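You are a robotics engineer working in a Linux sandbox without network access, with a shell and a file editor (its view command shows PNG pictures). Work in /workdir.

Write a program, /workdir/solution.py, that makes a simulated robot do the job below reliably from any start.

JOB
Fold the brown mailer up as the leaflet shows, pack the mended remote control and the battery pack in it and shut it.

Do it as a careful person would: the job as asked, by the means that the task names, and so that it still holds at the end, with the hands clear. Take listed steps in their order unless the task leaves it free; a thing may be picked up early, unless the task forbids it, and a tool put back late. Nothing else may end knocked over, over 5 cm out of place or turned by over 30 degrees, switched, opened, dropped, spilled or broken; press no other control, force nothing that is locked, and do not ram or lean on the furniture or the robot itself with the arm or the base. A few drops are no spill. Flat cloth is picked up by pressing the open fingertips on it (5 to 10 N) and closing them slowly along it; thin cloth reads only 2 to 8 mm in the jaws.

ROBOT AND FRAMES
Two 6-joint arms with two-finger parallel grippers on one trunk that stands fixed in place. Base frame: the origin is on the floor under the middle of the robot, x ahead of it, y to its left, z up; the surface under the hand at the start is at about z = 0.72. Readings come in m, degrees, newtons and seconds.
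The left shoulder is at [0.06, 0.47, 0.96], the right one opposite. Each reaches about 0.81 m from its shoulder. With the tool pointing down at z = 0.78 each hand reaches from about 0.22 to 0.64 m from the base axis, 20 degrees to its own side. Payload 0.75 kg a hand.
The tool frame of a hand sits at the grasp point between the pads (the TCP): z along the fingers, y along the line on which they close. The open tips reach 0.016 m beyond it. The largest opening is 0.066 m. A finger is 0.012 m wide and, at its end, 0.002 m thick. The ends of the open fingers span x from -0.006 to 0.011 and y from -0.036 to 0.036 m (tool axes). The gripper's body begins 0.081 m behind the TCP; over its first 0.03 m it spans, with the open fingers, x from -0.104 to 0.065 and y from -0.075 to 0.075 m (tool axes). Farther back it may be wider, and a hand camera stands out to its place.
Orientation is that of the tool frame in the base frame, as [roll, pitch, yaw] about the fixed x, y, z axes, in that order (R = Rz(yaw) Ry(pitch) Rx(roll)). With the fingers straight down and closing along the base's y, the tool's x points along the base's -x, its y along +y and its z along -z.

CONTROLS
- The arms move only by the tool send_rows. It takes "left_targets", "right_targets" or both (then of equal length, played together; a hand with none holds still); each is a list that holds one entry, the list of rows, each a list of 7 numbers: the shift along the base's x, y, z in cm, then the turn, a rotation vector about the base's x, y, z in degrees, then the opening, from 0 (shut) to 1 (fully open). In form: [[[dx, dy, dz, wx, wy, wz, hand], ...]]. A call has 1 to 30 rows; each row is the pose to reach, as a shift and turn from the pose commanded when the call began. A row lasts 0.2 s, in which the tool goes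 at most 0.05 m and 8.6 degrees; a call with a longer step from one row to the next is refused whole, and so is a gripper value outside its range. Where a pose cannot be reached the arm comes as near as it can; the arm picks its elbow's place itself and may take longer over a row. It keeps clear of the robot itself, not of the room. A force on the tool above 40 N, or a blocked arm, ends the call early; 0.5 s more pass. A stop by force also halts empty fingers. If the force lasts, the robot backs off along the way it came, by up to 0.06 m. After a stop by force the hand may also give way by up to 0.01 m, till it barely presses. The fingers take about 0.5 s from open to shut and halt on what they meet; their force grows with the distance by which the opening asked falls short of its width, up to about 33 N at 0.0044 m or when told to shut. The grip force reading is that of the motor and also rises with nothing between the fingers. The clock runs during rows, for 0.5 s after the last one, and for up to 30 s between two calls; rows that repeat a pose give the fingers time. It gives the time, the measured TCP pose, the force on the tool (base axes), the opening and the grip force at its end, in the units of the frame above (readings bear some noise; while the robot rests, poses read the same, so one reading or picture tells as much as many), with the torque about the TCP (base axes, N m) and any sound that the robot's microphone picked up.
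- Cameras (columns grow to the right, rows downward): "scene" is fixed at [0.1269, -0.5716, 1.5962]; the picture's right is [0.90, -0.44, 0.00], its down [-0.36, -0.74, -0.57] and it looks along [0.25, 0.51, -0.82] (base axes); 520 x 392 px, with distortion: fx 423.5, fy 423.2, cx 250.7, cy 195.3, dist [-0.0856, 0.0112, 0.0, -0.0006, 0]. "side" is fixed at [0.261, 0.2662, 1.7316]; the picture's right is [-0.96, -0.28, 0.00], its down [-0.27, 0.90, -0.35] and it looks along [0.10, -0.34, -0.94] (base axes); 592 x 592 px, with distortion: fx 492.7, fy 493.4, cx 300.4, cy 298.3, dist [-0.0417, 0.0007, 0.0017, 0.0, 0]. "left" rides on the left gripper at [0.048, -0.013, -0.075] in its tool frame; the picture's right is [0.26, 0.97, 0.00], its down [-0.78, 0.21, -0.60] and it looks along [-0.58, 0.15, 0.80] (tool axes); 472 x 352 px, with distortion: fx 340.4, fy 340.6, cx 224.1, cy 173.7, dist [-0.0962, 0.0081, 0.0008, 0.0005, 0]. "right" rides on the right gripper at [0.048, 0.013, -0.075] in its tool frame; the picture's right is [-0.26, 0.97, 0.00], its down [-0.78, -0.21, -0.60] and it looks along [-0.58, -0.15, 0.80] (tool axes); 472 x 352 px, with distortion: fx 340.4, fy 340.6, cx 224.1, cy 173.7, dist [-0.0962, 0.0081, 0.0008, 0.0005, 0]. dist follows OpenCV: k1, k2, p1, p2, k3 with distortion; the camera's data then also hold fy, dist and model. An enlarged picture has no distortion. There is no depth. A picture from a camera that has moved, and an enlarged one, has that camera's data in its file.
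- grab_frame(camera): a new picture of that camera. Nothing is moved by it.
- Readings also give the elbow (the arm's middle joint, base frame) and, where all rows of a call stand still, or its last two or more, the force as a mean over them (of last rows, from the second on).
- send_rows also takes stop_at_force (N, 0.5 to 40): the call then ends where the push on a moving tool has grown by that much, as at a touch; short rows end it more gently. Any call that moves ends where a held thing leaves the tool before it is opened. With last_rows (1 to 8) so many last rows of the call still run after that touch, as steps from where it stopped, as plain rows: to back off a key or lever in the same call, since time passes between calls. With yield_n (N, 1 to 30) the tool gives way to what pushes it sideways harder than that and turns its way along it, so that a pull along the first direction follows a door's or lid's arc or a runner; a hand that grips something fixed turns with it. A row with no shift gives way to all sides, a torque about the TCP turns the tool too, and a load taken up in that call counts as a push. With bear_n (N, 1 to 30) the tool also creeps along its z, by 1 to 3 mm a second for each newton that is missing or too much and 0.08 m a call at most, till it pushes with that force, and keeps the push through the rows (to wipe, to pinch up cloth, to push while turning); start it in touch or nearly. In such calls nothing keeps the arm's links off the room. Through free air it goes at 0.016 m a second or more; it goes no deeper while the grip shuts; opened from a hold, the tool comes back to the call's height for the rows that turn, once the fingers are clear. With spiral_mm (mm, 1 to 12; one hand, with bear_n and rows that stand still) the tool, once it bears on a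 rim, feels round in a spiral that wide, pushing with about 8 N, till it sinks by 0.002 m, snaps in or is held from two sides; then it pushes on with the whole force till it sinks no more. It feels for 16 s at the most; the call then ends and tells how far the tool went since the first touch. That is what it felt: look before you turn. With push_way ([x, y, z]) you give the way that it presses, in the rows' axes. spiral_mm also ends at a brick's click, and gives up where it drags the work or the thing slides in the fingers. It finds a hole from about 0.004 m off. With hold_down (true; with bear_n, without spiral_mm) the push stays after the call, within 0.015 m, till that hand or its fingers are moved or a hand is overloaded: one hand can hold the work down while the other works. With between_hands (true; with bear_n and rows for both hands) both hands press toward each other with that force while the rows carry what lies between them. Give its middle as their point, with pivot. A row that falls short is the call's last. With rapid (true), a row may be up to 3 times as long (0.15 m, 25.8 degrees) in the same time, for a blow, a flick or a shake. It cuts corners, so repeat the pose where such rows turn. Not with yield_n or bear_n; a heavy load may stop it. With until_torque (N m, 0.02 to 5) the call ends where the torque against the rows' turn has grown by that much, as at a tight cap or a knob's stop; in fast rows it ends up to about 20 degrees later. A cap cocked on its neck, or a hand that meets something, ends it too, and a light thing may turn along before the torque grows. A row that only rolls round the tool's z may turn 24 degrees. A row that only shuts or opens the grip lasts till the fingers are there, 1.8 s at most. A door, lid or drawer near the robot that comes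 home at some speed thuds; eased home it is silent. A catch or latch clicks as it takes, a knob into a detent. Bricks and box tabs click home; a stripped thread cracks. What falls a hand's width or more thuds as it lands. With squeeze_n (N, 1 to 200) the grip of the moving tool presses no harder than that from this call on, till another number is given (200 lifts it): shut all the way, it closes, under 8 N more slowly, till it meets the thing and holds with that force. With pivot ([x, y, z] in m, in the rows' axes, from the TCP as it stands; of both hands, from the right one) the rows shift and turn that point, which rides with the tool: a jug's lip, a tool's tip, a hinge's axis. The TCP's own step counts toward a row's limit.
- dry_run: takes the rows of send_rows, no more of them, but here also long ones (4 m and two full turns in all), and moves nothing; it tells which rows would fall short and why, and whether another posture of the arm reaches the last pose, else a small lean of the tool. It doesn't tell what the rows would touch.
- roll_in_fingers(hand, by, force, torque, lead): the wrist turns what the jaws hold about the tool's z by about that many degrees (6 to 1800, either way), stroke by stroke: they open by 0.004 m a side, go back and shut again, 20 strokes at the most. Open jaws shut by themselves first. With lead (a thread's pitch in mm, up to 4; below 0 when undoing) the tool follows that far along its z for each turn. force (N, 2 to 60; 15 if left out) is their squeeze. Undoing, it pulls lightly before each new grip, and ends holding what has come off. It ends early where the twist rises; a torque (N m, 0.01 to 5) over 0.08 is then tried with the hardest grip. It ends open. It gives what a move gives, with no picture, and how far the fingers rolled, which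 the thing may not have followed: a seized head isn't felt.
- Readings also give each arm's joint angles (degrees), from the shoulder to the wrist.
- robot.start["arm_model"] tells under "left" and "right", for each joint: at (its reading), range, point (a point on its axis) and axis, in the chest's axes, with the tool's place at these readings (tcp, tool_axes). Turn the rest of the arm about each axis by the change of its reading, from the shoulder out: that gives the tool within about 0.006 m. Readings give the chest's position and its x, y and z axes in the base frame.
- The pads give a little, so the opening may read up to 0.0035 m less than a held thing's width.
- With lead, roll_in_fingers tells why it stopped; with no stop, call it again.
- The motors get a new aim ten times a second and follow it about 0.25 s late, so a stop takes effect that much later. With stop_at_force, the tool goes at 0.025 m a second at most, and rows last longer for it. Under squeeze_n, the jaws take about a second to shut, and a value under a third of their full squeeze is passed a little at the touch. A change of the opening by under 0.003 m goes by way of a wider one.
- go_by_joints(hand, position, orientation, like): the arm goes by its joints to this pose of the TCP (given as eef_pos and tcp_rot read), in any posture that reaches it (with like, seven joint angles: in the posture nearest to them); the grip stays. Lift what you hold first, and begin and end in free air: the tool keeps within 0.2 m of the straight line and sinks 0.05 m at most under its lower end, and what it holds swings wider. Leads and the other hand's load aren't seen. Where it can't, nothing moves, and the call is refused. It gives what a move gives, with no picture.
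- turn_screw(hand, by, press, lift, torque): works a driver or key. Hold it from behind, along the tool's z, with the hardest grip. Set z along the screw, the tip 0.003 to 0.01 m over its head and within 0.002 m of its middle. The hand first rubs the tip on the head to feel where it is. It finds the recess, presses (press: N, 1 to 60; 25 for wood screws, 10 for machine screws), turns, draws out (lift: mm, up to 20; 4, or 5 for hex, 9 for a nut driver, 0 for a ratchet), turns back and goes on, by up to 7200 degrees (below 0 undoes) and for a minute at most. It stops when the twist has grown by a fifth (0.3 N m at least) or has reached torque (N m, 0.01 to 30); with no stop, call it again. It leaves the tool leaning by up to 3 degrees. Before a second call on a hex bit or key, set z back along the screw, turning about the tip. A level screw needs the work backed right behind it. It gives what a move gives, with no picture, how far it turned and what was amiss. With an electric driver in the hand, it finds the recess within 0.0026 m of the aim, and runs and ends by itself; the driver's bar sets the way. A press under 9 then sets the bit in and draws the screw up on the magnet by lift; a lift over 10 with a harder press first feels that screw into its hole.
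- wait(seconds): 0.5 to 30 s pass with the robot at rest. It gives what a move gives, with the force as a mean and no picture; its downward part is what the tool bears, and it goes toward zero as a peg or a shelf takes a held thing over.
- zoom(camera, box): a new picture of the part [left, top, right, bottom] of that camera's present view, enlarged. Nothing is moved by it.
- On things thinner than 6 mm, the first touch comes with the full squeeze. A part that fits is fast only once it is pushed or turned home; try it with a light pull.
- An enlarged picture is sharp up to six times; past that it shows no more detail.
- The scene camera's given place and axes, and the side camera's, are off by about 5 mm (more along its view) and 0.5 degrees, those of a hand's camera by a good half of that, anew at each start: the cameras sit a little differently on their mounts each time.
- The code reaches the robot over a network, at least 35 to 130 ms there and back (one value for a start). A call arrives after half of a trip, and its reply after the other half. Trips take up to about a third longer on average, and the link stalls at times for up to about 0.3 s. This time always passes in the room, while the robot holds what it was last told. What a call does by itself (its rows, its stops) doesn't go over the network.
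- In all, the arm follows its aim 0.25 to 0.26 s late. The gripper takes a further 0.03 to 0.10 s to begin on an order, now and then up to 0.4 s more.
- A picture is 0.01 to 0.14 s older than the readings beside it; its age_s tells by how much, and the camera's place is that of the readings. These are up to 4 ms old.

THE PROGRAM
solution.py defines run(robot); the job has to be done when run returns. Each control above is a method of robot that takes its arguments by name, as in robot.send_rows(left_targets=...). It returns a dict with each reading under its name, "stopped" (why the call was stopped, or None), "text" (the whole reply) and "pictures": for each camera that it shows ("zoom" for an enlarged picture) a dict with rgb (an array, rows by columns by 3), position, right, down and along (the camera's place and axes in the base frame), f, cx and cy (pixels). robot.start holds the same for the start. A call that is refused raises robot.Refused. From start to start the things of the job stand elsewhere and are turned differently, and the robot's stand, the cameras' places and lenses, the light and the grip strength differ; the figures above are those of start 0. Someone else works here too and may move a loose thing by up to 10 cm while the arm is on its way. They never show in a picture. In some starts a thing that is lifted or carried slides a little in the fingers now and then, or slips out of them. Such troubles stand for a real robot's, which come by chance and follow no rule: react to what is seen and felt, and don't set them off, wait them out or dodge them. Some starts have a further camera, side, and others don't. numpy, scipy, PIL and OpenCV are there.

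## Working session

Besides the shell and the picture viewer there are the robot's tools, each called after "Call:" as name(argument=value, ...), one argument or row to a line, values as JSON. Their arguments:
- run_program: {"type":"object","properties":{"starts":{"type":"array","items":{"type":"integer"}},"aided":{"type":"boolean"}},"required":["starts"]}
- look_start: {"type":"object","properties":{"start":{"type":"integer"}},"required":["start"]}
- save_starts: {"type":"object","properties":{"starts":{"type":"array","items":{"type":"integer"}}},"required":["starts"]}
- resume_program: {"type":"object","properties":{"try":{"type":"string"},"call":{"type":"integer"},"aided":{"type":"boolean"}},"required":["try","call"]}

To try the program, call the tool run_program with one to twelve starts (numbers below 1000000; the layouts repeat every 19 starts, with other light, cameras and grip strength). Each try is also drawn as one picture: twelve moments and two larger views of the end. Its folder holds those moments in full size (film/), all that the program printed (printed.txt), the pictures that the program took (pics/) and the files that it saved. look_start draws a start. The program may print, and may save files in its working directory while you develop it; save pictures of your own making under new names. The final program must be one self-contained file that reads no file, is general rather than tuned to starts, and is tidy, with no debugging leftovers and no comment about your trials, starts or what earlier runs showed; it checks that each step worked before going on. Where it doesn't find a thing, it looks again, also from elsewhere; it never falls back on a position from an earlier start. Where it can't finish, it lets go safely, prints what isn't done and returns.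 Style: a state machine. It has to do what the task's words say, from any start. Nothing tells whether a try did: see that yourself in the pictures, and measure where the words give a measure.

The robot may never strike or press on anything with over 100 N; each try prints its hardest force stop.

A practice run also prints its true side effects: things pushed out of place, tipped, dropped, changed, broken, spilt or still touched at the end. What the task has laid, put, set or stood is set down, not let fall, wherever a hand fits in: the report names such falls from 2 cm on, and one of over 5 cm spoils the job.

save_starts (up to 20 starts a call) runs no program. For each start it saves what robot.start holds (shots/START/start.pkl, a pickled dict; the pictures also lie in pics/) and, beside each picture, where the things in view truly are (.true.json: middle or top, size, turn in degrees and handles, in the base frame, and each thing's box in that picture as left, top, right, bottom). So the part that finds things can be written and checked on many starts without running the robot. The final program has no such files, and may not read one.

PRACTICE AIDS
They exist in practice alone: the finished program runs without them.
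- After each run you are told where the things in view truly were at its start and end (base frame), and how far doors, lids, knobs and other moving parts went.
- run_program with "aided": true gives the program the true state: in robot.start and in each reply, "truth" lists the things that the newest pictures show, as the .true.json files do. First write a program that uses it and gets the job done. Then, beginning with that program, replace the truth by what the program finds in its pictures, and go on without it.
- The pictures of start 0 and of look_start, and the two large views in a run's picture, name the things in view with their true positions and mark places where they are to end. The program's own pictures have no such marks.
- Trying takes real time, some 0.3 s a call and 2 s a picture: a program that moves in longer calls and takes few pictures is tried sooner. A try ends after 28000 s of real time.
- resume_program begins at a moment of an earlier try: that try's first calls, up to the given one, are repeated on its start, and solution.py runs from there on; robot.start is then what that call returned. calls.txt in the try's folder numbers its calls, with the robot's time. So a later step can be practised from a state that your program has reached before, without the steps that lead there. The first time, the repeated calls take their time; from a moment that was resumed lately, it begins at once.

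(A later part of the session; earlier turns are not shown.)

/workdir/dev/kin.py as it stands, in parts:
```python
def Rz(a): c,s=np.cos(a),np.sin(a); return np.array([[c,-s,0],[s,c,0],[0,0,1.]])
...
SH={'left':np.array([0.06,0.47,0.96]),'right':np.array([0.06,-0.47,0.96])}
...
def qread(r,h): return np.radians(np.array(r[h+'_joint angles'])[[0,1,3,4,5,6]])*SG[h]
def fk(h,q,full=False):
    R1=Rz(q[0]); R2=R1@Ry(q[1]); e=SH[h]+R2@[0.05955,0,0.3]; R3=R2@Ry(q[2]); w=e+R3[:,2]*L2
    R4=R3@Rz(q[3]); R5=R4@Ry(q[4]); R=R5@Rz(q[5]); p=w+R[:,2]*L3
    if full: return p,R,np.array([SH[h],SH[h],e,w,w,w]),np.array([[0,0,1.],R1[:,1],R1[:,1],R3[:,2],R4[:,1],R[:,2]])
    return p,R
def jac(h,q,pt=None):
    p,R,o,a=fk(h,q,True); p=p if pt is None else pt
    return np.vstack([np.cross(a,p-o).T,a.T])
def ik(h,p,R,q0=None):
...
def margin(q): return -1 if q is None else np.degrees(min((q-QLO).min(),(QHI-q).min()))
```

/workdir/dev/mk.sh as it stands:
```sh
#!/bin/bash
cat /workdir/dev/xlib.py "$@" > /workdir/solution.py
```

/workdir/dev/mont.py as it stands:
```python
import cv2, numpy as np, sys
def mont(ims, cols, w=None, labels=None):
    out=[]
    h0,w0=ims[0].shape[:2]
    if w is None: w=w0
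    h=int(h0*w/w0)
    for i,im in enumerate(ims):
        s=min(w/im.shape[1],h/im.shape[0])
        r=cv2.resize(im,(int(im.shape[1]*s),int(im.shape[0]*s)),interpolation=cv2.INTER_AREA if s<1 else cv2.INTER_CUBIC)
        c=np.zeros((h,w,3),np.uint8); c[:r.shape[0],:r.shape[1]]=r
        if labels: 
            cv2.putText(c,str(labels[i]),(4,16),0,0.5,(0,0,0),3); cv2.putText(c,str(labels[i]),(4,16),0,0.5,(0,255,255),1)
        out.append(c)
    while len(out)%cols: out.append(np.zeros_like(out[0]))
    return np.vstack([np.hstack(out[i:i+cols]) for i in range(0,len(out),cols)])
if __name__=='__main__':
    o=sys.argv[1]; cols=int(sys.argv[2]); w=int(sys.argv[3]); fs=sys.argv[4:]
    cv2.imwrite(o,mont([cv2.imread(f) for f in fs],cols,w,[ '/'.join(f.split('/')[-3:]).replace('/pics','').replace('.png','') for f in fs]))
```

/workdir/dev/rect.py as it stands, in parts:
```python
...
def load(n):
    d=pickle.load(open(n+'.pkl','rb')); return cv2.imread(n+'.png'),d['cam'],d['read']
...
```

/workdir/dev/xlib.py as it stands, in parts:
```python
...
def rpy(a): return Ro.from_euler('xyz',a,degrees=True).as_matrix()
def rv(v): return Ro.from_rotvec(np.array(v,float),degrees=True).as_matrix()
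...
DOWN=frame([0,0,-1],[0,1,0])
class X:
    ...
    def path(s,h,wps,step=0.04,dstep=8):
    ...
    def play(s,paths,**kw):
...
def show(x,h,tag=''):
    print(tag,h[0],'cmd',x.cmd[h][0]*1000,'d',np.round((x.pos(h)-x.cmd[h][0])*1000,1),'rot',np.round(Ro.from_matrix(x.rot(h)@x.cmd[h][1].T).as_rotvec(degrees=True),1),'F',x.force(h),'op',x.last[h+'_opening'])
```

```bash
cd /workdir; cat > dev/a3.py <<'E'
exec(open('/workdir/dev/xlib.py').read()); exec(open('/workdir/dev/kin.py').read())
data,c,B=pickle.load(open('/workdir/runs/005_start0/data.pkl','rb'))
E=[];prev=None
for h,k,cmd,r in data:
    q=qread(r,h); p,R=fk(h,q); e=(p-r[h+'_eef_pos'])*1000; E.append(np.r_[e,R.T@e,Ro.from_matrix(R@rpy(r[h+'_tcp_rot']).T).as_rotvec(degrees=True)])
    qc=ik(h,cmd[0],cmd[1],q); qp=ik(h,np.array(r[h+'_eef_pos']),rpy(r[h+'_tcp_rot']),q)
    if k<0: 
        j=-1-k; print('%d:%.2f>%.2f'%(j,np.degrees(qc[j]),np.degrees(q[j]-qc[j])),end=' ')
    elif k<14: print(h[0],k,np.round(np.degrees(q)),'err',np.round(np.degrees(q-qc),1),'dir',np.round(np.degrees(qc-prev)) if prev is not None else '',r[h+'_wrist_force'])
    prev=qc
E=np.array(E); print(); print(E.mean(0),E.std(0))
E
python3 dev/a3.py; d=runs/005_start0; python3 dev/mont.py view/a.png 4 400 $d/right0[0-3].png $d/left0[0-3].png
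```

```text
r 0 [58. 46. 71. 24. 33. 30.] err [ 0.1 -0.1  1.2 -0.7 -0.7  0.2] dir  [-3.2, -4.0, 1.9]
r 1 [ 67.  38.  70. -12.  71.   6.] err [-0.6  1.3  0.4  0.8 -0.6 -0.3] dir [  9. -10.   0. -38.  38. -24.] [1.5, 6.4, -1.3]
r 2 [53. 34. 73.  9. 89.  5.] err [-0.2  1.3 -0.2 -0.1 -0.4 -0.4] dir [-14.  -5.   3.  22.  18.  -0.] [3.7, 4.0, -0.7]
r 3 [ 49.  25. 103. -24.  44. -28.] err [-0.4  1.1 -0.5  2.3  0.5 -2.1] dir [ -4.  -8.  31. -36. -45. -31.] [2.6, 3.8, -2.8]
r 4 [ 46.  22. 102.   5.  64. -35.] err [-0.2  1.2  0.1  0.5  0.2 -0.7] dir [-3. -3. -2. 30. 20. -9.] [0.8, 1.2, -1.8]
r 5 [ 40.  59.  54.  42.  69. -25.] err [ 0.2 -0.3  1.9  0.2 -0.4 -1.1] dir [ -7.  39. -50.  38.   6.  11.] [-4.5, -3.7, 0.7]
r 6 [ 64.  42.  68.  10.  27. 126.] err [-0.   1.4 -0.3 -2.7  1.7  2.5] dir [ 25. -18.  16. -29. -43. 147.] [-0.4, -2.8, -1.3]
r 7 [ 65.  42.  76. -13.  32. 111.] err [-0.3  1.7 -0.7 -1.1  0.8  1.3] dir [  1.  -0.   9. -25.   6. -13.] [1.9, 5.3, -1.5]
r 8 [ 44.  46.  69.  30.  67. -30.] err [-0.1  0.1  0.7  1.  -0.2 -0.1] dir [ -21.    5.   -8.   40.   36. -139.] [-3.4, -3.7, 0.4]
r 9 [ 51.  55.  48.  18.  59. 154.] err [-0.1  1.4 -2.  -1.5  2.6  1.2] dir [  7.   8. -18.  -9. -11. 182.] [-5.4, -5.4, 0.6]
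r 10 [47. 58. 42. 20. 81. 96.] err [ 0.6  0.7 -0.5 -1.2  0.6  1. ] dir [ -4.   3.  -8.   1.  24. -58.] [-4.7, -4.2, 0.2]
r 11 [ 52.  10. 120.  58.  23.  59.] err [ 0.4  0.7 -0.8 -5.5 -0.6  6.1] dir [  4. -48.  79.  42. -57. -42.] [1.9, 2.9, -0.5]
r 12 [57. 35. 71. 23. 62. 42.] err [-0.3 -0.   0.8 -0.3 -0.5  0.9] dir [  6.  26. -51. -40.  39. -12.] [-2.6, -4.4, 0.2]
r 13 [ 53.  24. 103.  27.  32. 109.] err [ 0.9  1.5 -1.1 -3.8  1.   3.5] dir [ -5. -13.  34.   8. -31.  64.] [3.2, 3.6, -1.6]
l 0 [-52.  44.  66.   8.  75.  40.] err [ 0.5  0.  -0.6 -1.7  2.3  0.8] dir [-94.  -8.  14. -10.  -6.  41.] [-3.1, 4.2, 0.5]
l 1 [-50.  46.  72. -29.  46. -12.] err [ 0.4  0.9  0.3 -0.8  0.1  1.1] dir [  1.   1.   5. -38. -27. -53.] [4.4, -5.5, -0.8]
l 2 [ -35.   50.   43.  -28.   82. -110.] err [-0.6  0.3 -1.   1.6  0.8 -1.5] dir [ 16.   4. -28.  -1.  36. -95.] [-7.5, 4.7, 0.0]
l 3 [ -23.   50.   57.  -41.   82. -111.] err [-0.5 -0.9 -0.3  1.8 -0.1 -1.6] dir [ 13.   2.  13. -13.   1.  -1.] [1.3, -0.2, 0.5]
l 4 [-18.   3. 136. -47.  51.  38.] err [ 0.4 -0.4 -0.5 -0.2  1.7 -0.5] dir [  4. -48.  79.  -4. -33. 149.] [2.7, -1.3, -1.2]
l 5 [-64.  48.  64.  12.  74.  -4.] err [ 0.5 -0.6  0.7 -1.7  0.2  1. ] dir [-46.  45. -74.  60.  25. -43.] [-3.2, 5.7, 0.3]
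l 6 [ -56.   46.   59.    5.   66. -114.] err [-0.8  1.3 -0.   1.2  1.1 -0.6] dir [   9.   -3.   -4.  -10.   -9. -109.] [1.8, -2.1, -1.3]
l 7 [-29.  17. 120. -56.  50.  38.] err [ 0.5  0.1 -0.3 -0.4  1.1 -0.3] dir [ 26. -28.  62. -59. -16. 152.] [2.6, -2.1, -1.9]
l 8 [-63.  49.  56.   6.  80. -72.] err [ 0.  -1.5  2.8 -0.  -1.3  0.5] dir [ -33.   34.  -68.   62.   32. -111.] [-3.4, 6.4, 0.6]
l 9 [-45.  44.  69. -16.  68.   6.] err [ 0.4 -0.7  1.  -1.   0.4  0.1] dir [ 17.  -5.  15. -21. -14.  78.] [-4.3, 4.2, 0.3]
l 10 [-37.  58.  39. -44.  80. -79.] err [-0.5  0.   0.6  1.1 -0.6 -0.6] dir [  9.  13. -30. -31.  13. -84.] [5.5, -4.3, -0.3]
l 11 [-51.  53.  51. -11.  92.   0.] err [ 0.6  1.6 -1.  -1.4  1.1 -0.3] dir [-15.  -6.  13.  35.  10.  79.] [5.8, -7.1, -1.0]
l 12 [-47.  -3. 130.  24.  46.  48.] err [ 0.6  0.  -2.1 -3.9  3.1  3.8] dir [  4. -54.  80.  38. -48.  44.] [1.7, -3.3, -0.8]
l 13 [-39.  53.  49. -21.  87.  -4.] err [ 0.1 -0.8  1.3 -0.6  0.1  0.3] dir [  9.  57. -85. -48.  44. -49.] [-6.9, 5.6, 0.3]
0:41.59>-0.19 0:41.09>0.31 0:40.09>0.51 0:39.09>0.41 0:38.09>0.51 0:37.09>0.41 0:36.59>0.51 0:37.09>0.01 0:39.09>0.01 1:20.08>-0.68 1:19.58>-0.08 1:18.58>0.72 1:17.58>0.82 1:16.58>0.72 1:15.58>0.82 1:15.08>0.82 1:15.58>0.32 1:17.58>-0.58 2:115.96>0.24 2:115.46>0.74 2:114.46>0.74 2:113.46>1.04 2:112.46>0.94 2:111.46>0.84 2:110.96>0.84 2:111.46>0.44 2:113.46>0.34 3:35.32>-0.12 3:34.82>-0.12 3:33.82>-0.12 3:32.82>-0.02 3:31.82>-0.22 3:30.82>-0.12 3:30.32>0.18 3:30.82>-0.22 3:32.82>-0.42 4:39.74>-1.04 4:39.24>-0.54 4:38.24>-0.24 4:37.24>-0.14 4:36.24>-0.44 4:35.24>-0.74 4:34.74>-0.24 4:35.24>-0.74 4:37.24>-0.34 5:17.19>-0.09 5:16.69>0.41 5:15.69>0.31 5:14.69>0.91 5:13.69>0.81 5:12.69>0.91 5:12.19>0.41 5:12.69>0.11 5:14.69>0.31 
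[-0.0949  0.0793  0.0766  0.1346  0.1019 -0.0384  0.0057  0.0105  0.0387] [0.2815 0.2581 0.2982 0.2717 0.2961 0.2539 0.0508 0.0531 0.0749]
```

View /workdir/view/a.png

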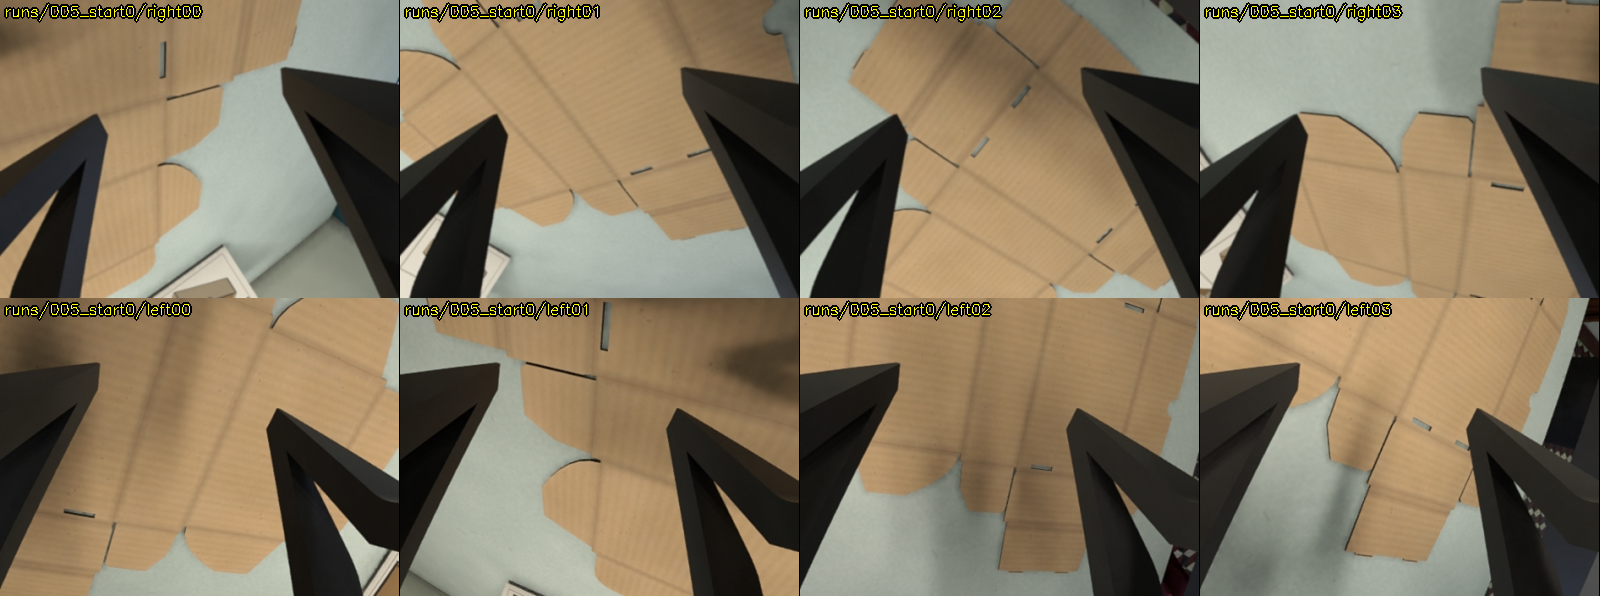

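```bash
cd /workdir; cat > dev/flat.py <<'E'
HALF=[(0,-109.5),(5.5,-111),(9.2,-114.5),(10.6,-120),(95,-120),(95,-118.3),(125,-115.7),(149.3,-102.3),(149.3,-65.5),(146,-61.8),None,
 (149.3,-60.5),(159.4,-60.5),(159.4,-56.5),(166.1,-56.3),(224.5,-53.3),(224.5,-42.5),(227.5,-40),(227.5,-22),(224.5,-19.5),(224.5,19.5),(227.5,22),(227.5,40),(224.5,42.5),(224.5,53.3),(166.1,56.3),(159.4,56.5),(159.4,60.5),(149.3,60.5),None,
 (146,61.8),(149.3,65.5),(149.3,102.3),(125,115.7),(95,118.3),None,(95.5,124),(104,128),(113,135),(121.5,144.5),(130,156.5),(138.8,171),(138.8,209.5),(87.5,227.5),(87.5,234),(82.3,234),(82.3,267),(80.5,275),(76,282),(69,287),(61,288.7),(0,288.7),None,
 (89.5,18.6),(89.5,43.3),(94.3,43.3),(94.3,18.6),(89.5,18.6),None,(89.5,-43.3),(89.5,-18.6),(94.3,-18.6),(94.3,-43.3),(89.5,-43.3)]
def flat_edges(step=4.0):
    P=[];T=[];N=[];I=[]
    for i,(a,b) in enumerate(zip(HALF[:-1],HALF[1:])):
        if a is None or b is None: continue
        a=np.array(a,float);b=np.array(b,float);L=np.linalg.norm(b-a)
        if L<3.9: continue
        t=(b-a)/L; n=max(1,int(L/step))
        for k in range(n):
            p=a+(b-a)*(k+0.5)/n
            for s in (1,-1): P.append([s*p[0]/1000,p[1]/1000,0.003]); T.append([s*t[0],t[1],0]); N.append([s*t[1],-t[0],0]); I.append(i)
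    return np.array(P),np.array(T),np.array(N),np.array(I)
def camR(c): return np.column_stack([c['right'],c['down'],c['along']])
def projc(c,d):
    z=np.maximum(d[...,2],1e-3); x=d[...,0]/z; y=d[...,1]/z
    if 'dist' in c:
        k1,k2,p1,p2,k3=c['dist']; r2=np.minimum(x*x+y*y,1.5); k=1+k1*r2+k2*r2*r2
        x,y=x*k+2*p1*x*y+p2*(r2+2*x*x),y*k+p1*(r2+2*y*y)+2*p2*x*y
    return np.stack([c['cx']+c['f']*x,c['cy']+c.get('fy',c['f'])*y],-1)
def samp(F,uv): 
    uv=uv.astype(np.float32); return cv2.remap(F,uv[...,0],uv[...,1],cv2.INTER_LINEAR,borderMode=cv2.BORDER_REPLICATE)
def fitflat(rgb,c,Rc,tc,mask=None,sched=(40,25,15,10,6,4,3,3)):
    # Rc,tc: blank -> camera
    P,T,N,I=flat_edges(); f=rgb.astype(np.float32); F=cv2.GaussianBlur(f[...,0]-0.5*(f[...,1]+f[...,2]),(0,0),0.7)
    H,W=F.shape; x0=np.zeros(6); R0,t0=Rc.copy(),tc.copy()
    for rg in sched:
        d=P@Rc.T+tc; uv=projc(c,d); tt=projc(c,d+T@Rc.T*0.001)-uv; nn=projc(c,d+N@Rc.T*0.001)-uv
        n=np.stack([tt[:,1],-tt[:,0]],1); n/=np.linalg.norm(n,axis=1)[:,None]+1e-9; n*=np.sign((n*nn).sum(1))[:,None]
        s=np.arange(-rg-2,rg+2.01,0.5); L=uv[:,None]+s[None,:,None]*n[:,None]
        v=samp(F,L); g=v[:,:-4]-v[:,4:]; ss=s[2:-2]
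        ins=(L[...,0]>1)&(L[...,0]<W-2)&(L[...,1]>1)&(L[...,1]<H-2)
        if mask is not None: ins&=samp(mask,L)<0.1
        g=g*(ins[:,:-4]&ins[:,4:])*np.exp(-0.5*(ss/rg)**2)
        k=np.clip(g.argmax(1),1,g.shape[1]-2); i=np.arange(len(k)); gm=g[i,k]
        off=ss[k]+0.25*np.clip((g[i,k-1]-g[i,k+1])/np.minimum(g[i,k-1]-2*gm+g[i,k+1],-1e-6),-1,1)
        ok=(gm>8)&(d[:,2]>0.03)&(g[i,k-1]>0)&(g[i,k+1]>0)
        tgt=uv+off[:,None]*n
        for it in range(3):
            d=P@Rc.T+tc; uv=projc(c,d); r=((tgt-uv)*n).sum(1)
            J=[]
            for a in range(6):
                e=np.eye(3)[a%3]*1e-4; dd=d+(e if a<3 else np.cross(e,d)); J.append(((projc(c,dd)-uv)*n).sum(1)/1e-4)
            J=np.array(J).T; sc=max(0.5,rg/4); w=ok/(1+(r/sc)**2)**(1 if rg>8 else 2)/sc**2
            pr=np.array([1/0.004**2]*3+[1/0.03**2]*3)*(1 if rg>5 else 0.01)
            A=J.T@(J*w[:,None]); dx=np.linalg.solve(A+np.diag(pr),J.T@(w*r)-pr*x0); x0+=dx
            dR=Ro.from_rotvec(dx[3:]).as_matrix(); Rc=dR@Rc; tc=dR@tc+dx[:3]
    return Rc,tc,A,dict(uv=uv,ok=ok,r=r,I=I,scale=np.abs((nn*n).sum(1)))
E
cat > dev/a3b.py <<'E'
for f in ('xlib','kin','flat'): exec(open('/workdir/dev/%s.py'%f).read())
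import sys; sys.path.insert(0,'/workdir/dev')
from rect import load; from mont import mont
D='/workdir/runs/005_start0/'
data,c,B=pickle.load(open(D+'data.pkl','rb')); out=[];ims=[]; seg={}
for h in ('right','left'):
    st=np.array([load(D+'%s%02d'%(h,k))[0].max(2) for k in range(26)])
    mask=cv2.dilate((np.percentile(st,80,axis=0)<85).astype(np.float32),np.ones((9,9)))
    for k in range(26):
        im,cam,r=load(D+'%s%02d'%(h,k)); C=camR(cam); u,_,vt=np.linalg.svd(C); C=u@vt
        Rc,tc,A,o=fitflat(im[...,::-1],cam,C.T@B,C.T@(c-cam['position']),mask)
        Ct=B@Rc.T; pt=c-Ct@tc
        R=rpy(r[h+'_tcp_rot']); p=np.array(r[h+'_eef_pos']); Rt=Ct@C.T@R; ptcp=pt+Ct@C.T@(p-cam['position'])
        good=o['ok']&(np.abs(o['r'])<1.5)
        sd=np.sqrt(np.diag(np.linalg.inv(A+np.eye(6))))
        if k<10: print(h[0],k,'n',good.sum(),o['ok'].sum(),'rms %.2f'%o['r'][good].std(),'dTCP',np.round((ptcp-p)*1000,1),'dR',np.round(Ro.from_matrix(Rt@R.T).as_rotvec(degrees=True),1),'sd',np.round(sd[:3].max()*1000,1))
        out.append((h,k,r,cam,Rc,tc,A,good.sum(),o['ok'].sum()))
        for i in np.unique(o['I'][good]): m=good&(o['I']==i); seg.setdefault(i,[]).extend(o['r'][m]/o['scale'][m])
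        for (u,v),g in zip(o['uv'],good): 
            if abs(u)<1e4 and abs(v)<1e4: cv2.circle(im,(int(round(u)),int(round(v))),1,(0,255,0) if g else (0,0,255),-1)
        ims.append(im)
pickle.dump((out,c,B),open(D+'fit.pkl','wb'))
print({int(i):round(float(np.median(v)),2) for i,v in seg.items()})
cv2.imwrite('/workdir/view/a.png',mont(ims[:4]+ims[26:30],4,400))
E
python3 dev/a3b.py
```

```text
r 0 n 131 131 rms 0.23 dTCP [-0.  -0.4  1.2] dR [ 0.5 -0.6 -0.8] sd 0.8
r 1 n 186 186 rms 0.20 dTCP [-2.2 -0.3  0.4] dR [ 1. -0.  0.] sd 0.4
r 2 n 174 174 rms 0.22 dTCP [-2.5  0.5  0.5] dR [ 1.  -0.4 -0.4] sd 0.7
r 3 n 135 135 rms 0.21 dTCP [-2.8 -0.9  0.2] dR [ 1.1 -0.   0. ] sd 0.4
r 4 n 163 163 rms 0.28 dTCP [-2.4  0.   0.3] dR [ 1.1 -0.4 -0.3] sd 0.4
r 5 n 123 123 rms 0.13 dTCP [-0.2 -1.1  1.2] dR [ 0.7 -0.6 -0.9] sd 0.8
r 6 n 144 144 rms 0.24 dTCP [-0.1  1.7  3. ] dR [-0.  -0.3 -0.7] sd 1.4
r 7 n 121 121 rms 0.18 dTCP [-0.5  1.6  1.2] dR [ 0.3 -0.2 -0.5] sd 0.5
r 8 n 139 139 rms 0.16 dTCP [-1.2 -0.6  1.2] dR [ 0.9 -0.6 -1. ] sd 0.5
r 9 n 81 81 rms 0.22 dTCP [1.3 1.1 2.3] dR [ 0.4 -0.  -0.4] sd 0.9
l 0 n 111 111 rms 0.17 dTCP [ 2.6 -3.3  4.1] dR [ 1.5 -4.3  2.6] sd 0.7
l 1 n 116 116 rms 0.23 dTCP [-7.5 -0.7 -3.1] dR [ 2.9 -0.9  2.1] sd 0.6
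l 2 n 164 164 rms 0.18 dTCP [-2.  -4.3 -3.8] dR [ 4.4 -0.6  3.8] sd 1.0
l 3 n 165 165 rms 0.22 dTCP [-3.6 -3.6 -7.3] dR [6.  1.2 2. ] sd 0.6
l 4 n 246 246 rms 0.21 dTCP [-7.4  4.5 -3.9] dR [4.1 1.3 0.7] sd 0.3
l 5 n 125 125 rms 0.20 dTCP [ 0.2 -4.1  3.4] dR [ 0.3 -4.9  2.5] sd 0.5
l 6 n 107 107 rms 0.16 dTCP [-3.1 -6.4  2.7] dR [ 1.1 -3.3  3. ] sd 0.9
l 7 n 221 221 rms 0.24 dTCP [-8.8  4.2 -5.6] dR [4.2 1.3 0.5] sd 0.3
l 8 n 130 130 rms 0.19 dTCP [-1.2 -5.1  2.8] dR [ 1.  -4.6  3.2] sd 0.7
l 9 n 107 107 rms 0.14 dTCP [-1.5  0.6 -1.7] dR [ 3.4 -2.4  2.7] sd 0.7
{19: 0.19, 20: 0.24, 21: -0.19, 22: 0.23, 23: 0.14, 24: -0.03, 25: -0.13, 26: 0.17, 27: -0.0, 30: -0.44, 31: 0.23, 32: -0.03, 33: -0.06, 36: 0.01, 37: 0.03, 38: 0.07, 39: 0.14, 40: 0.05, 41: -0.09, 42: 0.02, 43: 0.01, 44: 0.19, 45: -0.03, 46: -0.01, 47: 0.04, 48: 0.07, 49: -0.02, 50: 0.05, 53: -0.07, 54: -0.06, 55: 0.22, 56: 0.13, 0: -0.24, 1: -0.05, 2: -0.16, 3: 0.0, 17: -0.15, 18: 0.27, 59: -0.02, 60: 0.06, 61: 0.2, 5: -0.05, 7: 0.31, 8: -0.33, 11: -0.05, 12: 0.39, 13: -0.17, 14: -0.04, 62: 0.02, 6: -0.01, 15: 0.21, 16: 0.35}
```

View /workdir/view/a.png

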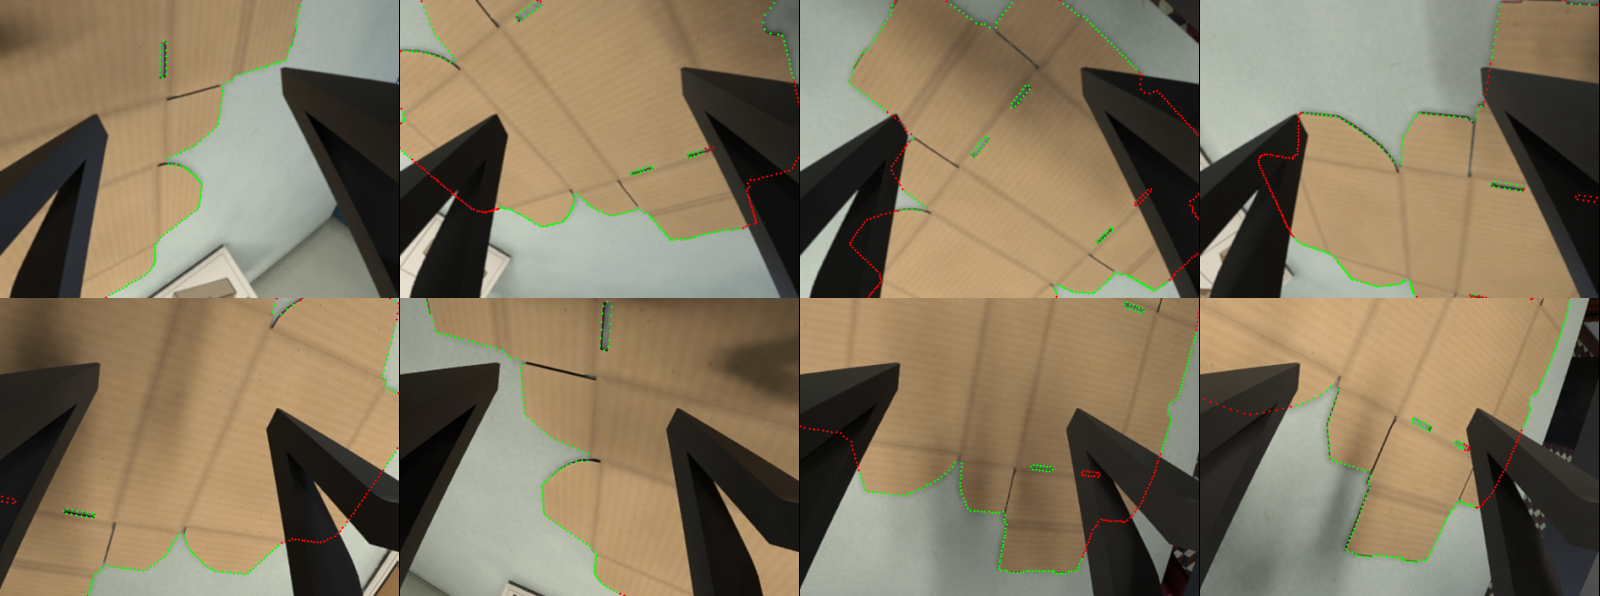

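```bash
cd /workdir; cat > dev/a3c.py <<'E'
for f in ('xlib','kin','flat'): exec(open('/workdir/dev/%s.py'%f).read())
from scipy.optimize import least_squares
D='/workdir/runs/005_start0/'
out,c,B=pickle.load(open(D+'fit.pkl','rb')); data=pickle.load(open(D+'data.pkl','rb'))[0]
def grav(h,q):
    p,R,o,a=fk(h,q,True); e,w=o[2],o[3]; t=np.zeros(6)
    for m,cm,n in ((0.97,SH[h]+(e-SH[h])*0.7,2),(0.85,e+(w-e)*0.4,3),(0.45,e+(w-e)*0.75,4),(0.12,w+R[:,2]*0.05,5),(0.6,w+R@[-0.012,0,0.11],6)):
        t[:n]+=(np.cross(cm-o[:n],[0,0,-9.81*m])*a[:n]).sum(1)
    return t
names=['off','mount','sag','back','gain','sin','cos','base','len']
obs=[]
for h,k,r,cam,Rc,tc,A,n,_ in out:
    R=rpy(r[h+'_tcp_rot']); p=np.array(r[h+'_eef_pos']); q=ik(h,p,R,qread(r,h)); C=camR(cam); u,_,vt=np.linalg.svd(C); C=u@vt
    obs.append((h,q,grav(h,q),R.T@C,R.T@(cam['position']-p),Rc,tc,np.linalg.cholesky(np.linalg.inv(np.linalg.inv(A/2+np.eye(6))+np.diag([0.0003**2]*3+[0.001**2]*3))).T))
def model(x,h,q,g):
    P=x[3:].reshape(2,-1,6)[int(h=='left')]
    qq=q+P[0]*0.03+P[2]*g*0.01+P[3]*np.tanh(g/0.03)*0.005+P[4]*0.02*(q-[0,0.7,1.2,0,1,0])+P[5]*0.01*np.sin(q)+P[6]*0.01*np.cos(q)
    p,R,o,a=fk(h,qq,True); p=p+P[8][0]*0.01*(o[2]-o[0])+P[8][1]*0.01*(o[3]-o[2])
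    Rb=Ro.from_rotvec(P[7][3:]*0.01).as_matrix(); p=SH[h]+Rb@(p-SH[h])+P[7][:3]*0.003
    return p,Rb@R,P[1]
def res(x,use=None,raw=False):
    Bb=Rz(x[2]*0.005)@B; cb=c+[x[0]*0.001,x[1]*0.001,0]; rr=[]
    for i,(h,q,g,Rm,pm,Rc,tc,L) in enumerate(obs):
        if use is not None and i not in use: continue
        p,R,m=model(x,h,q,g); C=R@Rm@Ro.from_rotvec(m[3:]*0.005).as_matrix(); pc=p+R@(pm+m[:3]*0.003)
        dR=C.T@Bb@Rc.T; dt=C.T@(cb-pc)-dR@tc; e=np.r_[dt,Ro.from_matrix(dR).as_rotvec()]
        rr.append(np.r_[C@(dt+np.cross(e[3:],Rm.T@-pm))*1000,np.degrees(e[3:])] if raw else L@e)
    return np.array(rr)
def fit(act,use=None):
    m=np.r_[np.ones(3),np.tile(np.repeat([n in act for n in names],6),2)].astype(bool)
    def f(y): x=np.zeros(len(m)); x[m]=y; return np.r_[res(x,use).ravel(),y]
    y=np.zeros(m.sum())
    for it in range(3):
        r=f(y); J=np.array([(f(y+1e-4*e)-r)/1e-4 for e in np.eye(len(y))]).T; y=y-np.linalg.lstsq(J,r,rcond=None)[0]
    x=np.zeros(len(m)); x[m]=y; return x,(f(y)**2).sum()
if __name__=='__main__':
  for act in (['off'],['off','mount'],['off','mount','sag'],['off','mount','sag','back'],['off','mount','sag','gain'],['off','mount','sag','sin','cos'],['off','mount','sag','base','len'],names):
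    x,cost=fit(act); r=res(x,raw=True); print(act,'cost %.0f'%cost,'rms',np.round(np.sqrt((r[:26]**2).mean(0)),2),np.round(np.sqrt((r[26:]**2).mean(0)),2))
    if act in(['off','mount','sag','back'],names): print(np.round(x[:3],2)); print(np.round(np.hstack(x[3:].reshape(2,-1,6))[:len(act)],2))
E
python3 dev/a3c.py
```

```text
['off'] cost 1109 rms [0.59 0.97 0.55 0.32 0.12 0.08] [1.24 1.53 1.06 0.35 0.23 0.16]
['off', 'mount'] cost 278 rms [0.4  0.5  0.33 0.15 0.1  0.06] [0.28 0.74 0.52 0.19 0.15 0.08]
['off', 'mount', 'sag'] cost 251 rms [0.43 0.52 0.35 0.16 0.11 0.06] [0.3  0.63 0.47 0.17 0.14 0.07]
['off', 'mount', 'sag', 'back'] cost 249 rms [0.43 0.52 0.35 0.16 0.11 0.06] [0.3  0.64 0.47 0.17 0.14 0.07]
[0.86 2.53 0.85]
[[-0.01  0.    0.07  0.29 -0.44 -0.12 -0.81  0.09 -0.2   2.47 -0.44 -3.41]
 [ 0.53  0.28 -0.06 -1.28 -0.11 -0.07  0.76  0.08 -1.21 -0.6   0.31 -0.27]
 [ 0.    0.   -0.06 -0.46 -0.19 -0.09  0.    0.01  0.22  0.18  0.36 -0.02]
 [-0.    0.    0.01 -0.03  0.03 -0.01 -0.    0.01 -0.03 -0.   -0.1  -0.09]]
['off', 'mount', 'sag', 'gain'] cost 222 rms [0.4  0.55 0.33 0.15 0.11 0.06] [0.3  0.58 0.46 0.16 0.13 0.08]
['off', 'mount', 'sag', 'sin', 'cos'] cost 212 rms [0.38 0.54 0.32 0.15 0.1  0.06] [0.31 0.57 0.48 0.16 0.14 0.07]
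['off', 'mount', 'sag', 'base', 'len'] cost 101 rms [0.28 0.4  0.28 0.12 0.08 0.04] [0.24 0.46 0.45 0.12 0.1  0.05]
['off', 'mount', 'sag', 'back', 'gain', 'sin', 'cos', 'base', 'len'] cost 93 rms [0.28 0.39 0.27 0.12 0.07 0.04] [0.23 0.45 0.44 0.12 0.09 0.05]
[0.34 0.26 0.38]
[[-0.1   0.24  0.09  0.22 -0.45 -0.24 -0.77  0.04  0.14  2.34 -0.37 -3.29]
 [ 0.55  0.13  0.21 -1.19 -0.02 -0.05  0.84  0.18 -1.27 -0.61  0.26 -0.52]
 [ 0.   -0.    0.    0.01  0.32 -0.    0.    0.06 -0.11  0.02  0.45  0.02]
 [-0.    0.04  0.02  0.07  0.02  0.13  0.    0.01  0.02 -0.01 -0.02  0.04]
 [-0.03  0.01  0.01  0.    0.02  0.04 -0.03 -0.2   0.12 -0.04  0.02 -0.04]
 [-0.14 -0.2   0.07  0.   -0.17 -0.12 -0.14 -0.37  0.02 -0.01 -0.11  0.1 ]
 [-0.1  -0.34  0.02  0.17 -0.1   0.07 -0.04 -0.41  0.52  0.09 -0.05  0.04]
 [-0.84  0.15  0.65  0.38 -0.23 -0.03 -0.17 -0.93  0.17  0.48 -0.22 -0.26]
 [-0.2   0.02 -0.   -0.    0.   -0.   -0.04  0.13  0.    0.    0.    0.  ]]
```

```bash
cd /workdir; cat > dev/a3d.py <<'E'
exec(open('/workdir/dev/a3c.py').read().split("if __name__")[0])
s=pickle.load(open('/workdir/shots/0/start.pkl','rb'))
for H in ('right','left'):
    rows=[d for d in data if d[0]==H]
    R0=rpy(s[H+'_tcp_rot']); dR=R0.T@DOWN
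    def E(dp):
        out=[];prev=None
        for h,k,cmd,r in rows:
            q=ik(h,np.array(r[h+'_eef_pos']),rpy(r[h+'_tcp_rot']),qread(r,h)); Rc=cmd[1]@dR; pc=cmd[0]+dp
            qc=ik(h,pc,Rc,q)
            if prev is not None and k>=0:
                R1=rv(Ro.from_matrix(prev[1]@Rc.T).as_rotvec(degrees=True)*0.08)@Rc; qb=ik(h,pc+(prev[0]-pc)*0.08,R1,q)
                out.append(np.r_[np.degrees(q-qc),np.degrees(qc-qb),grav(h,q),(jac(h,q).T@np.r_[r[h+'_wrist_force'],r[h+'_ft_torque']])])
            prev=(pc,Rc)
        return np.array(out)
    def f(x):
        e=E(x[:3]/1000); return (e[:,:6]+x[3:9]*np.tanh(e[:,6:12]/0.2)-x[9:15]*e[:,12:18]).ravel()
    o=least_squares(f,np.zeros(15),loss='soft_l1',f_scale=0.2); print(H,np.round(o.x,2),np.round(o.fun.reshape(-1,6).std(0),2))
    e=E(o.x[:3]/1000); print(np.round(e[:9,[0,1,2,3,4,5,6,7,8,9,10,11,18,19,20,21,22,23]],1))
    print('kp',np.round([(e[:,18+j]@e[:,j])/(e[:,j]@e[:,j])*57.3 for j in range(6)],1),'corr',np.round([np.corrcoef(e[:,18+j],e[:,j])[0,1] for j in range(6)],2))
E
python3 dev/a3d.py
```

```text
right [ 1.77  0.62  7.89  0.27  0.83  0.36  0.29  0.19  0.51 23.72  0.16  0.1   1.12 -0.21 -6.46] [0.17 0.38 0.31 0.24 0.27 0.32]
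[[ -0.3   2.2   0.4   0.3  -0.5   0.3   1.1  -0.8   0.8  -2.7   2.   -2.5   0.8   0.   -1.5   0.2  -1.3   0.1]
 [  0.2   2.2   0.1  -0.5  -0.7  -0.4  -1.2  -0.3   0.4   1.6   1.4   0.2  -0.4  -0.   -1.4  -0.1  -1.1  -0.1]
 [  0.1   2.1  -0.    0.4   0.1   0.2  -0.8  -0.4   2.7  -3.3  -4.7  -1.4   0.4   0.6  -1.    0.1  -0.9   0.1]
 [  0.4   1.9   0.6  -0.3  -0.7   0.2  -0.3  -0.2   0.1   2.    1.4  -0.1   0.1   0.5  -0.1  -0.   -0.4   0. ]
 [  0.4   0.5   1.3  -0.5  -0.2  -0.9  -0.2   3.7  -5.2   2.7   0.3   2.1   0.8   0.6   1.4  -0.2   1.2  -0.1]
 [ -0.2   1.7   1.    0.5   0.   -0.8   2.5   0.8  -3.8 -12.5   2.3  21.4  -0.5   1.    1.2  -0.1   0.5  -0. ]
 [ -0.6   2.3  -0.2   0.7  -0.1  -0.2   0.2   0.    0.9  -2.4   0.2  -0.6   0.4   0.1  -1.2   0.1  -0.9   0.1]
 [  0.2   0.8   0.6   0.3  -0.3   0.2  -0.8   1.5  -2.9  -1.7   4.6  -6.4   0.2   0.5   1.4  -0.1   0.9   0.1]
 [ -0.2   0.9   0.7  -0.   -0.   -0.4   0.9   2.6  -5.9  -3.4   3.4  16.8   0.9   0.5   1.6   0.1   1.4  -0. ]]
kp [ 14.6  10.8  71.1   5.1 -29.9   3.5] corr [ 0.13 -0.05  0.79  0.34 -0.15  0.68]
left [   0.71   -1.22   11.94    0.15    0.82    0.6     0.18    0.21    0.27 -118.07    0.13    0.12    0.65   -0.     -6.2 ] [0.14 0.34 0.36 0.43 0.27 0.43]
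[[  0.3   2.3  -0.2   0.1   0.2   0.8  -0.5  -0.4   1.9  -2.8  -4.4  -3.8   0.3  -0.6  -2.   -0.1  -1.2   0.1]
 [ -0.1   1.    0.3   0.4   0.1   0.1   1.3   1.2  -3.8  -0.5   3.2  -7.9  -1.1   0.3   1.6  -0.    1.7   0. ]
 [ -0.1   0.5  -0.2   0.7  -0.2   0.1   1.    0.4   0.6  -0.9   0.3  -0.2   0.3  -0.5  -0.5  -0.   -0.3   0.1]
 [ -0.1   1.5  -0.2  -0.1  -0.2   0.3   1.2  -3.5   5.   -1.6  -1.1  12.7   0.2   0.1  -0.9  -0.1  -0.5   0. ]
 [  0.1   0.7   0.9  -0.5  -0.5   0.2  -2.    5.8  -9.7   3.2   5.8   1.    0.1   0.8   1.9  -0.2   1.4  -0.1]
 [ -0.4   2.2   0.4   0.1   0.4   0.3   0.2  -0.2  -0.1   0.7  -1.   -9.8   0.1   0.4  -0.4   0.   -0.5   0. ]
 [  0.1   1.5  -0.2  -0.   -0.2   0.2   2.7  -0.    1.2  -0.5   4.2   9.3   0.3   0.4  -0.8  -0.2  -0.6  -0. ]
 [  0.2   0.1   2.1  -0.3  -1.    0.7  -1.4   6.2 -11.2   1.9   8.5  -4.    0.1   0.6   1.9  -0.    1.5   0. ]
 [  0.    0.4   1.1   0.1  -0.4  -0.2   1.5   0.7  -0.8  -1.8   1.1   6.4  -0.3   0.7   1.8   0.1   1.2  -0. ]]
kp [  9.8   2.2  84.5   0.3 -73.7   2.4] corr [ 0.08 -0.63  0.87  0.14 -0.4   0.45]
```

```bash
cd /workdir; cat > dev/e4.py <<'E'
def run(robot):
    x=X(robot); rng=np.random.default_rng(2); data=[]
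    HS=(('right',-1),('left',1))
    for h,sg in HS:
        p=np.array([0.33,0.25*sg,0.92]); r=robot.go_by_joints(hand=h,position=list(p),orientation=[180,0,180]); x.last=r; x.cmd[h]=[p,DOWN,1]
        show(x,h,'gbj'); print(r['clock'])
    Q={h:ik(h,x.cmd[h][0],DOWN) for h,_ in HS}
    for k in range(12):
        T={}
        for h,sg in HS:
            while True:
                R=rv([-sg*rng.uniform(10,45),0,0])@rv([0,rng.uniform(-25,25),0])@rv([0,0,rng.uniform(-100,100)])@DOWN
                p=np.array([rng.uniform(0.28,0.5),sg*rng.uniform(0.06,0.3),rng.uniform(0.83,0.92)])
                if k%2==int(h=='left'): p[1]=sg*0.3
                else: p[1]-=0.1*sg
                q=ik(h,p,R)
                if margin(q)>8 and q[4]>0.45 and abs(q[3])<1.5: break
            T[h]=q
        S={h:rng.choice([-1,1],6) for h,_ in HS}
        for s in (1,-1):
            paths={}
            for h,_ in HS:
                qa=T[h]-s*S[h]*np.radians(2.5); n=int(np.abs(qa-Q[h]).max()/0.06)+2 if s==1 else 2
                paths[h]=[qa,n]
            n=max(v[1] for v in paths.values()); m=(2,8)[k%3==0]
            for h,_ in HS:
                qa=paths[h][0]; paths[h]=[(*fk(h,q),1) for q in list(np.linspace(Q[h],qa,n+1)[1:])+[qa]+list(np.linspace(qa,T[h],m+1)[1:])]; Q[h]=T[h]
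            x.play(paths); r1=x.last
            if k<3: x.last=robot.wait(seconds=2)
            for h,_ in HS: data.append((h,T[h],s*S[h],m,{a:b for a,b in r1.items() if a not in('pictures','truth')},{a:b for a,b in x.last.items() if a not in('pictures','truth')}))
    pickle.dump(data,open('data.pkl','wb'))
    r=robot.dry_run(right_targets=[[[0,0,-1,0,0,0,1],[90,0,0,0,0,0,1]]]); print(r['text'][:600])
E
dev/mk.sh dev/kin.py dev/e4.py
```

```text
(no output)
```

Call:
run_program(
  starts=[0],
)

```text
start 0: the program ran to its end; ended at 161 s after 44 calls; force stops 0; side effects: none; picture: runs/006_start0/film.png
truly, at the start (base frame, m): brown mailer middle [0.339, 0.045, 0.721], turned -97.0 degrees; mended remote control middle [0.27, -0.321, 0.728], turned -86.0 degrees; brown mailer inside top [0.343, 0.044, 0.723], turned -97.0 degrees; battery pack middle [0.475, -0.362, 0.728], turned -88.0 degrees; brown mailer back wall middle [0.428, 0.034, 0.721], turned to -0.0 degrees (shut 90.0, open 0.0); brown mailer front wall middle [0.25, 0.055, 0.721], turned to 0.0 degrees (shut 90.0, open 0.0); brown mailer left outer wall middle [0.354, 0.173, 0.721], turned to -0.0 degrees (shut 90.0, open 0.0); brown mailer right outer wall middle [0.324, -0.083, 0.721], turned to -0.0 degrees (shut 90.0, open 0.0); brown mailer left back ear middle [0.441, 0.155, 0.721], turned to 0.0 degrees (shut 90.0, open 0.0); brown mailer right back ear middle [0.412, -0.086, 0.721], turned to 0.0 degrees (shut 90.0, open 0.0); brown mailer left front ear middle [0.265, 0.175, 0.721], turned to -0.0 degrees (shut 90.0, open 0.0); brown mailer left wall top middle [0.358, 0.206, 0.721], turned to 0.0 degrees (shut 90.0, open 0.0); brown mailer right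 front ear middle [0.237, -0.065, 0.721], turned to -0.0 degrees (shut 90.0, open 0.0); brown mailer lid middle [0.515, 0.024, 0.721], turned to -0.0 degrees (shut 90.0, open 0.0); brown mailer right wall top middle [0.32, -0.117, 0.721], turned to 0.0 degrees (shut 90.0, open 0.0); brown mailer right inner wall middle [0.316, -0.15, 0.721], turned to 0.0 degrees (shut 90.0, open 0.0)
truly, at the end (base frame, m): brown mailer middle [0.339, 0.045, 0.721], turned -97.0 degrees; mended remote control middle [0.27, -0.321, 0.728], turned -86.0 degrees; brown mailer inside top [0.343, 0.044, 0.723], turned -97.0 degrees; battery pack middle [0.475, -0.362, 0.728], turned -88.0 degrees; brown mailer back wall middle [0.428, 0.034, 0.721], turned to -0.0 degrees (shut 90.0, open 0.0); brown mailer right outer wall middle [0.324, -0.083, 0.721], turned to -0.0 degrees (shut 90.0, open 0.0); brown mailer front wall middle [0.25, 0.055, 0.721], turned to 0.0 degrees (shut 90.0, open 0.0); brown mailer right back ear middle [0.412, -0.086, 0.721], turned to 0.0 degrees (shut 90.0, open 0.0); brown mailer left inner wall middle [0.362, 0.239, 0.721], turned to 0.0 degrees (shut 90.0, open 0.0); brown mailer right wall top middle [0.32, -0.117, 0.721], turned to 0.0 degrees (shut 90.0, open 0.0); brown mailer left wall top middle [0.358, 0.206, 0.721], turned to 0.0 degrees (shut 90.0, open 0.0); brown mailer right front ear middle [0.237, -0.065, 0.721], turned to -0.0 degrees (shut 90.0, open 0.0); brown mailer left outer wall middle [0.354, 0.173, 0.721], turned to -0.0 degrees (shut 90.0, open 0.0); brown mailer lid middle [0.515, 0.024, 0.721], turned to -0.0 degrees (shut 90.0, open 0.0); brown mailer right inner wall middle [0.316, -0.15, 0.721], turned to 0.0 degrees (shut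 90.0, open 0.0); brown mailer left back ear middle [0.441, 0.155, 0.721], turned to 0.0 degrees (shut 90.0, open 0.0)
truly, parts that move: brown mailer back wall turns from 90 (shut) to 0 (open) degrees: -0 at the start, -0 to -0 on the way, -0 at the end; brown mailer front wall turns from 90 (shut) to 0 (open) degrees: 0 at the start, 0 to 0 on the way, 0 at the end; brown mailer left outer wall turns from 90 (shut) to 0 (open) degrees: -0 at the start, -0 to -0 on the way, -0 at the end; brown mailer right outer wall turns from 90 (shut) to 0 (open) degrees: -0 at the start, -0 to -0 on the way, -0 at the end; brown mailer left back ear turns from 90 (shut) to 0 (open) degrees: 0 at the start, 0 to 0 on the way, 0 at the end; brown mailer right back ear turns from 90 (shut) to 0 (open) degrees: 0 at the start, 0 to 0 on the way, 0 at the end; brown mailer left front ear turns from 90 (shut) to 0 (open) degrees: -0 at the start, -0 to -0 on the way, -0 at the end; brown mailer left wall top turns from 90 (shut) to 0 (open) degrees: 0 at the start, 0 to 0 on the way, 0 at the end
gbj r cmd [ 330. -250.  920.] d [-0.3 -1.9 -1.5] rot [-0.1  0.3  0.3] F [ 0.4 -0.3  1.4] op 0.0662
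1.1
gbj l cmd [330. 250. 920.] d [-1.8 -0.9 -7.8] rot [0.8 1.1 0.1] F [ 3.5 -3.  -0.2] op 0.0662
2.9
right hand would fall short: row 2 (row 2: joint 2 at its end (1 is at the shoulder); short by 0.7 m and 0.0 degrees; no clear posture reaches the last pose from here)
```

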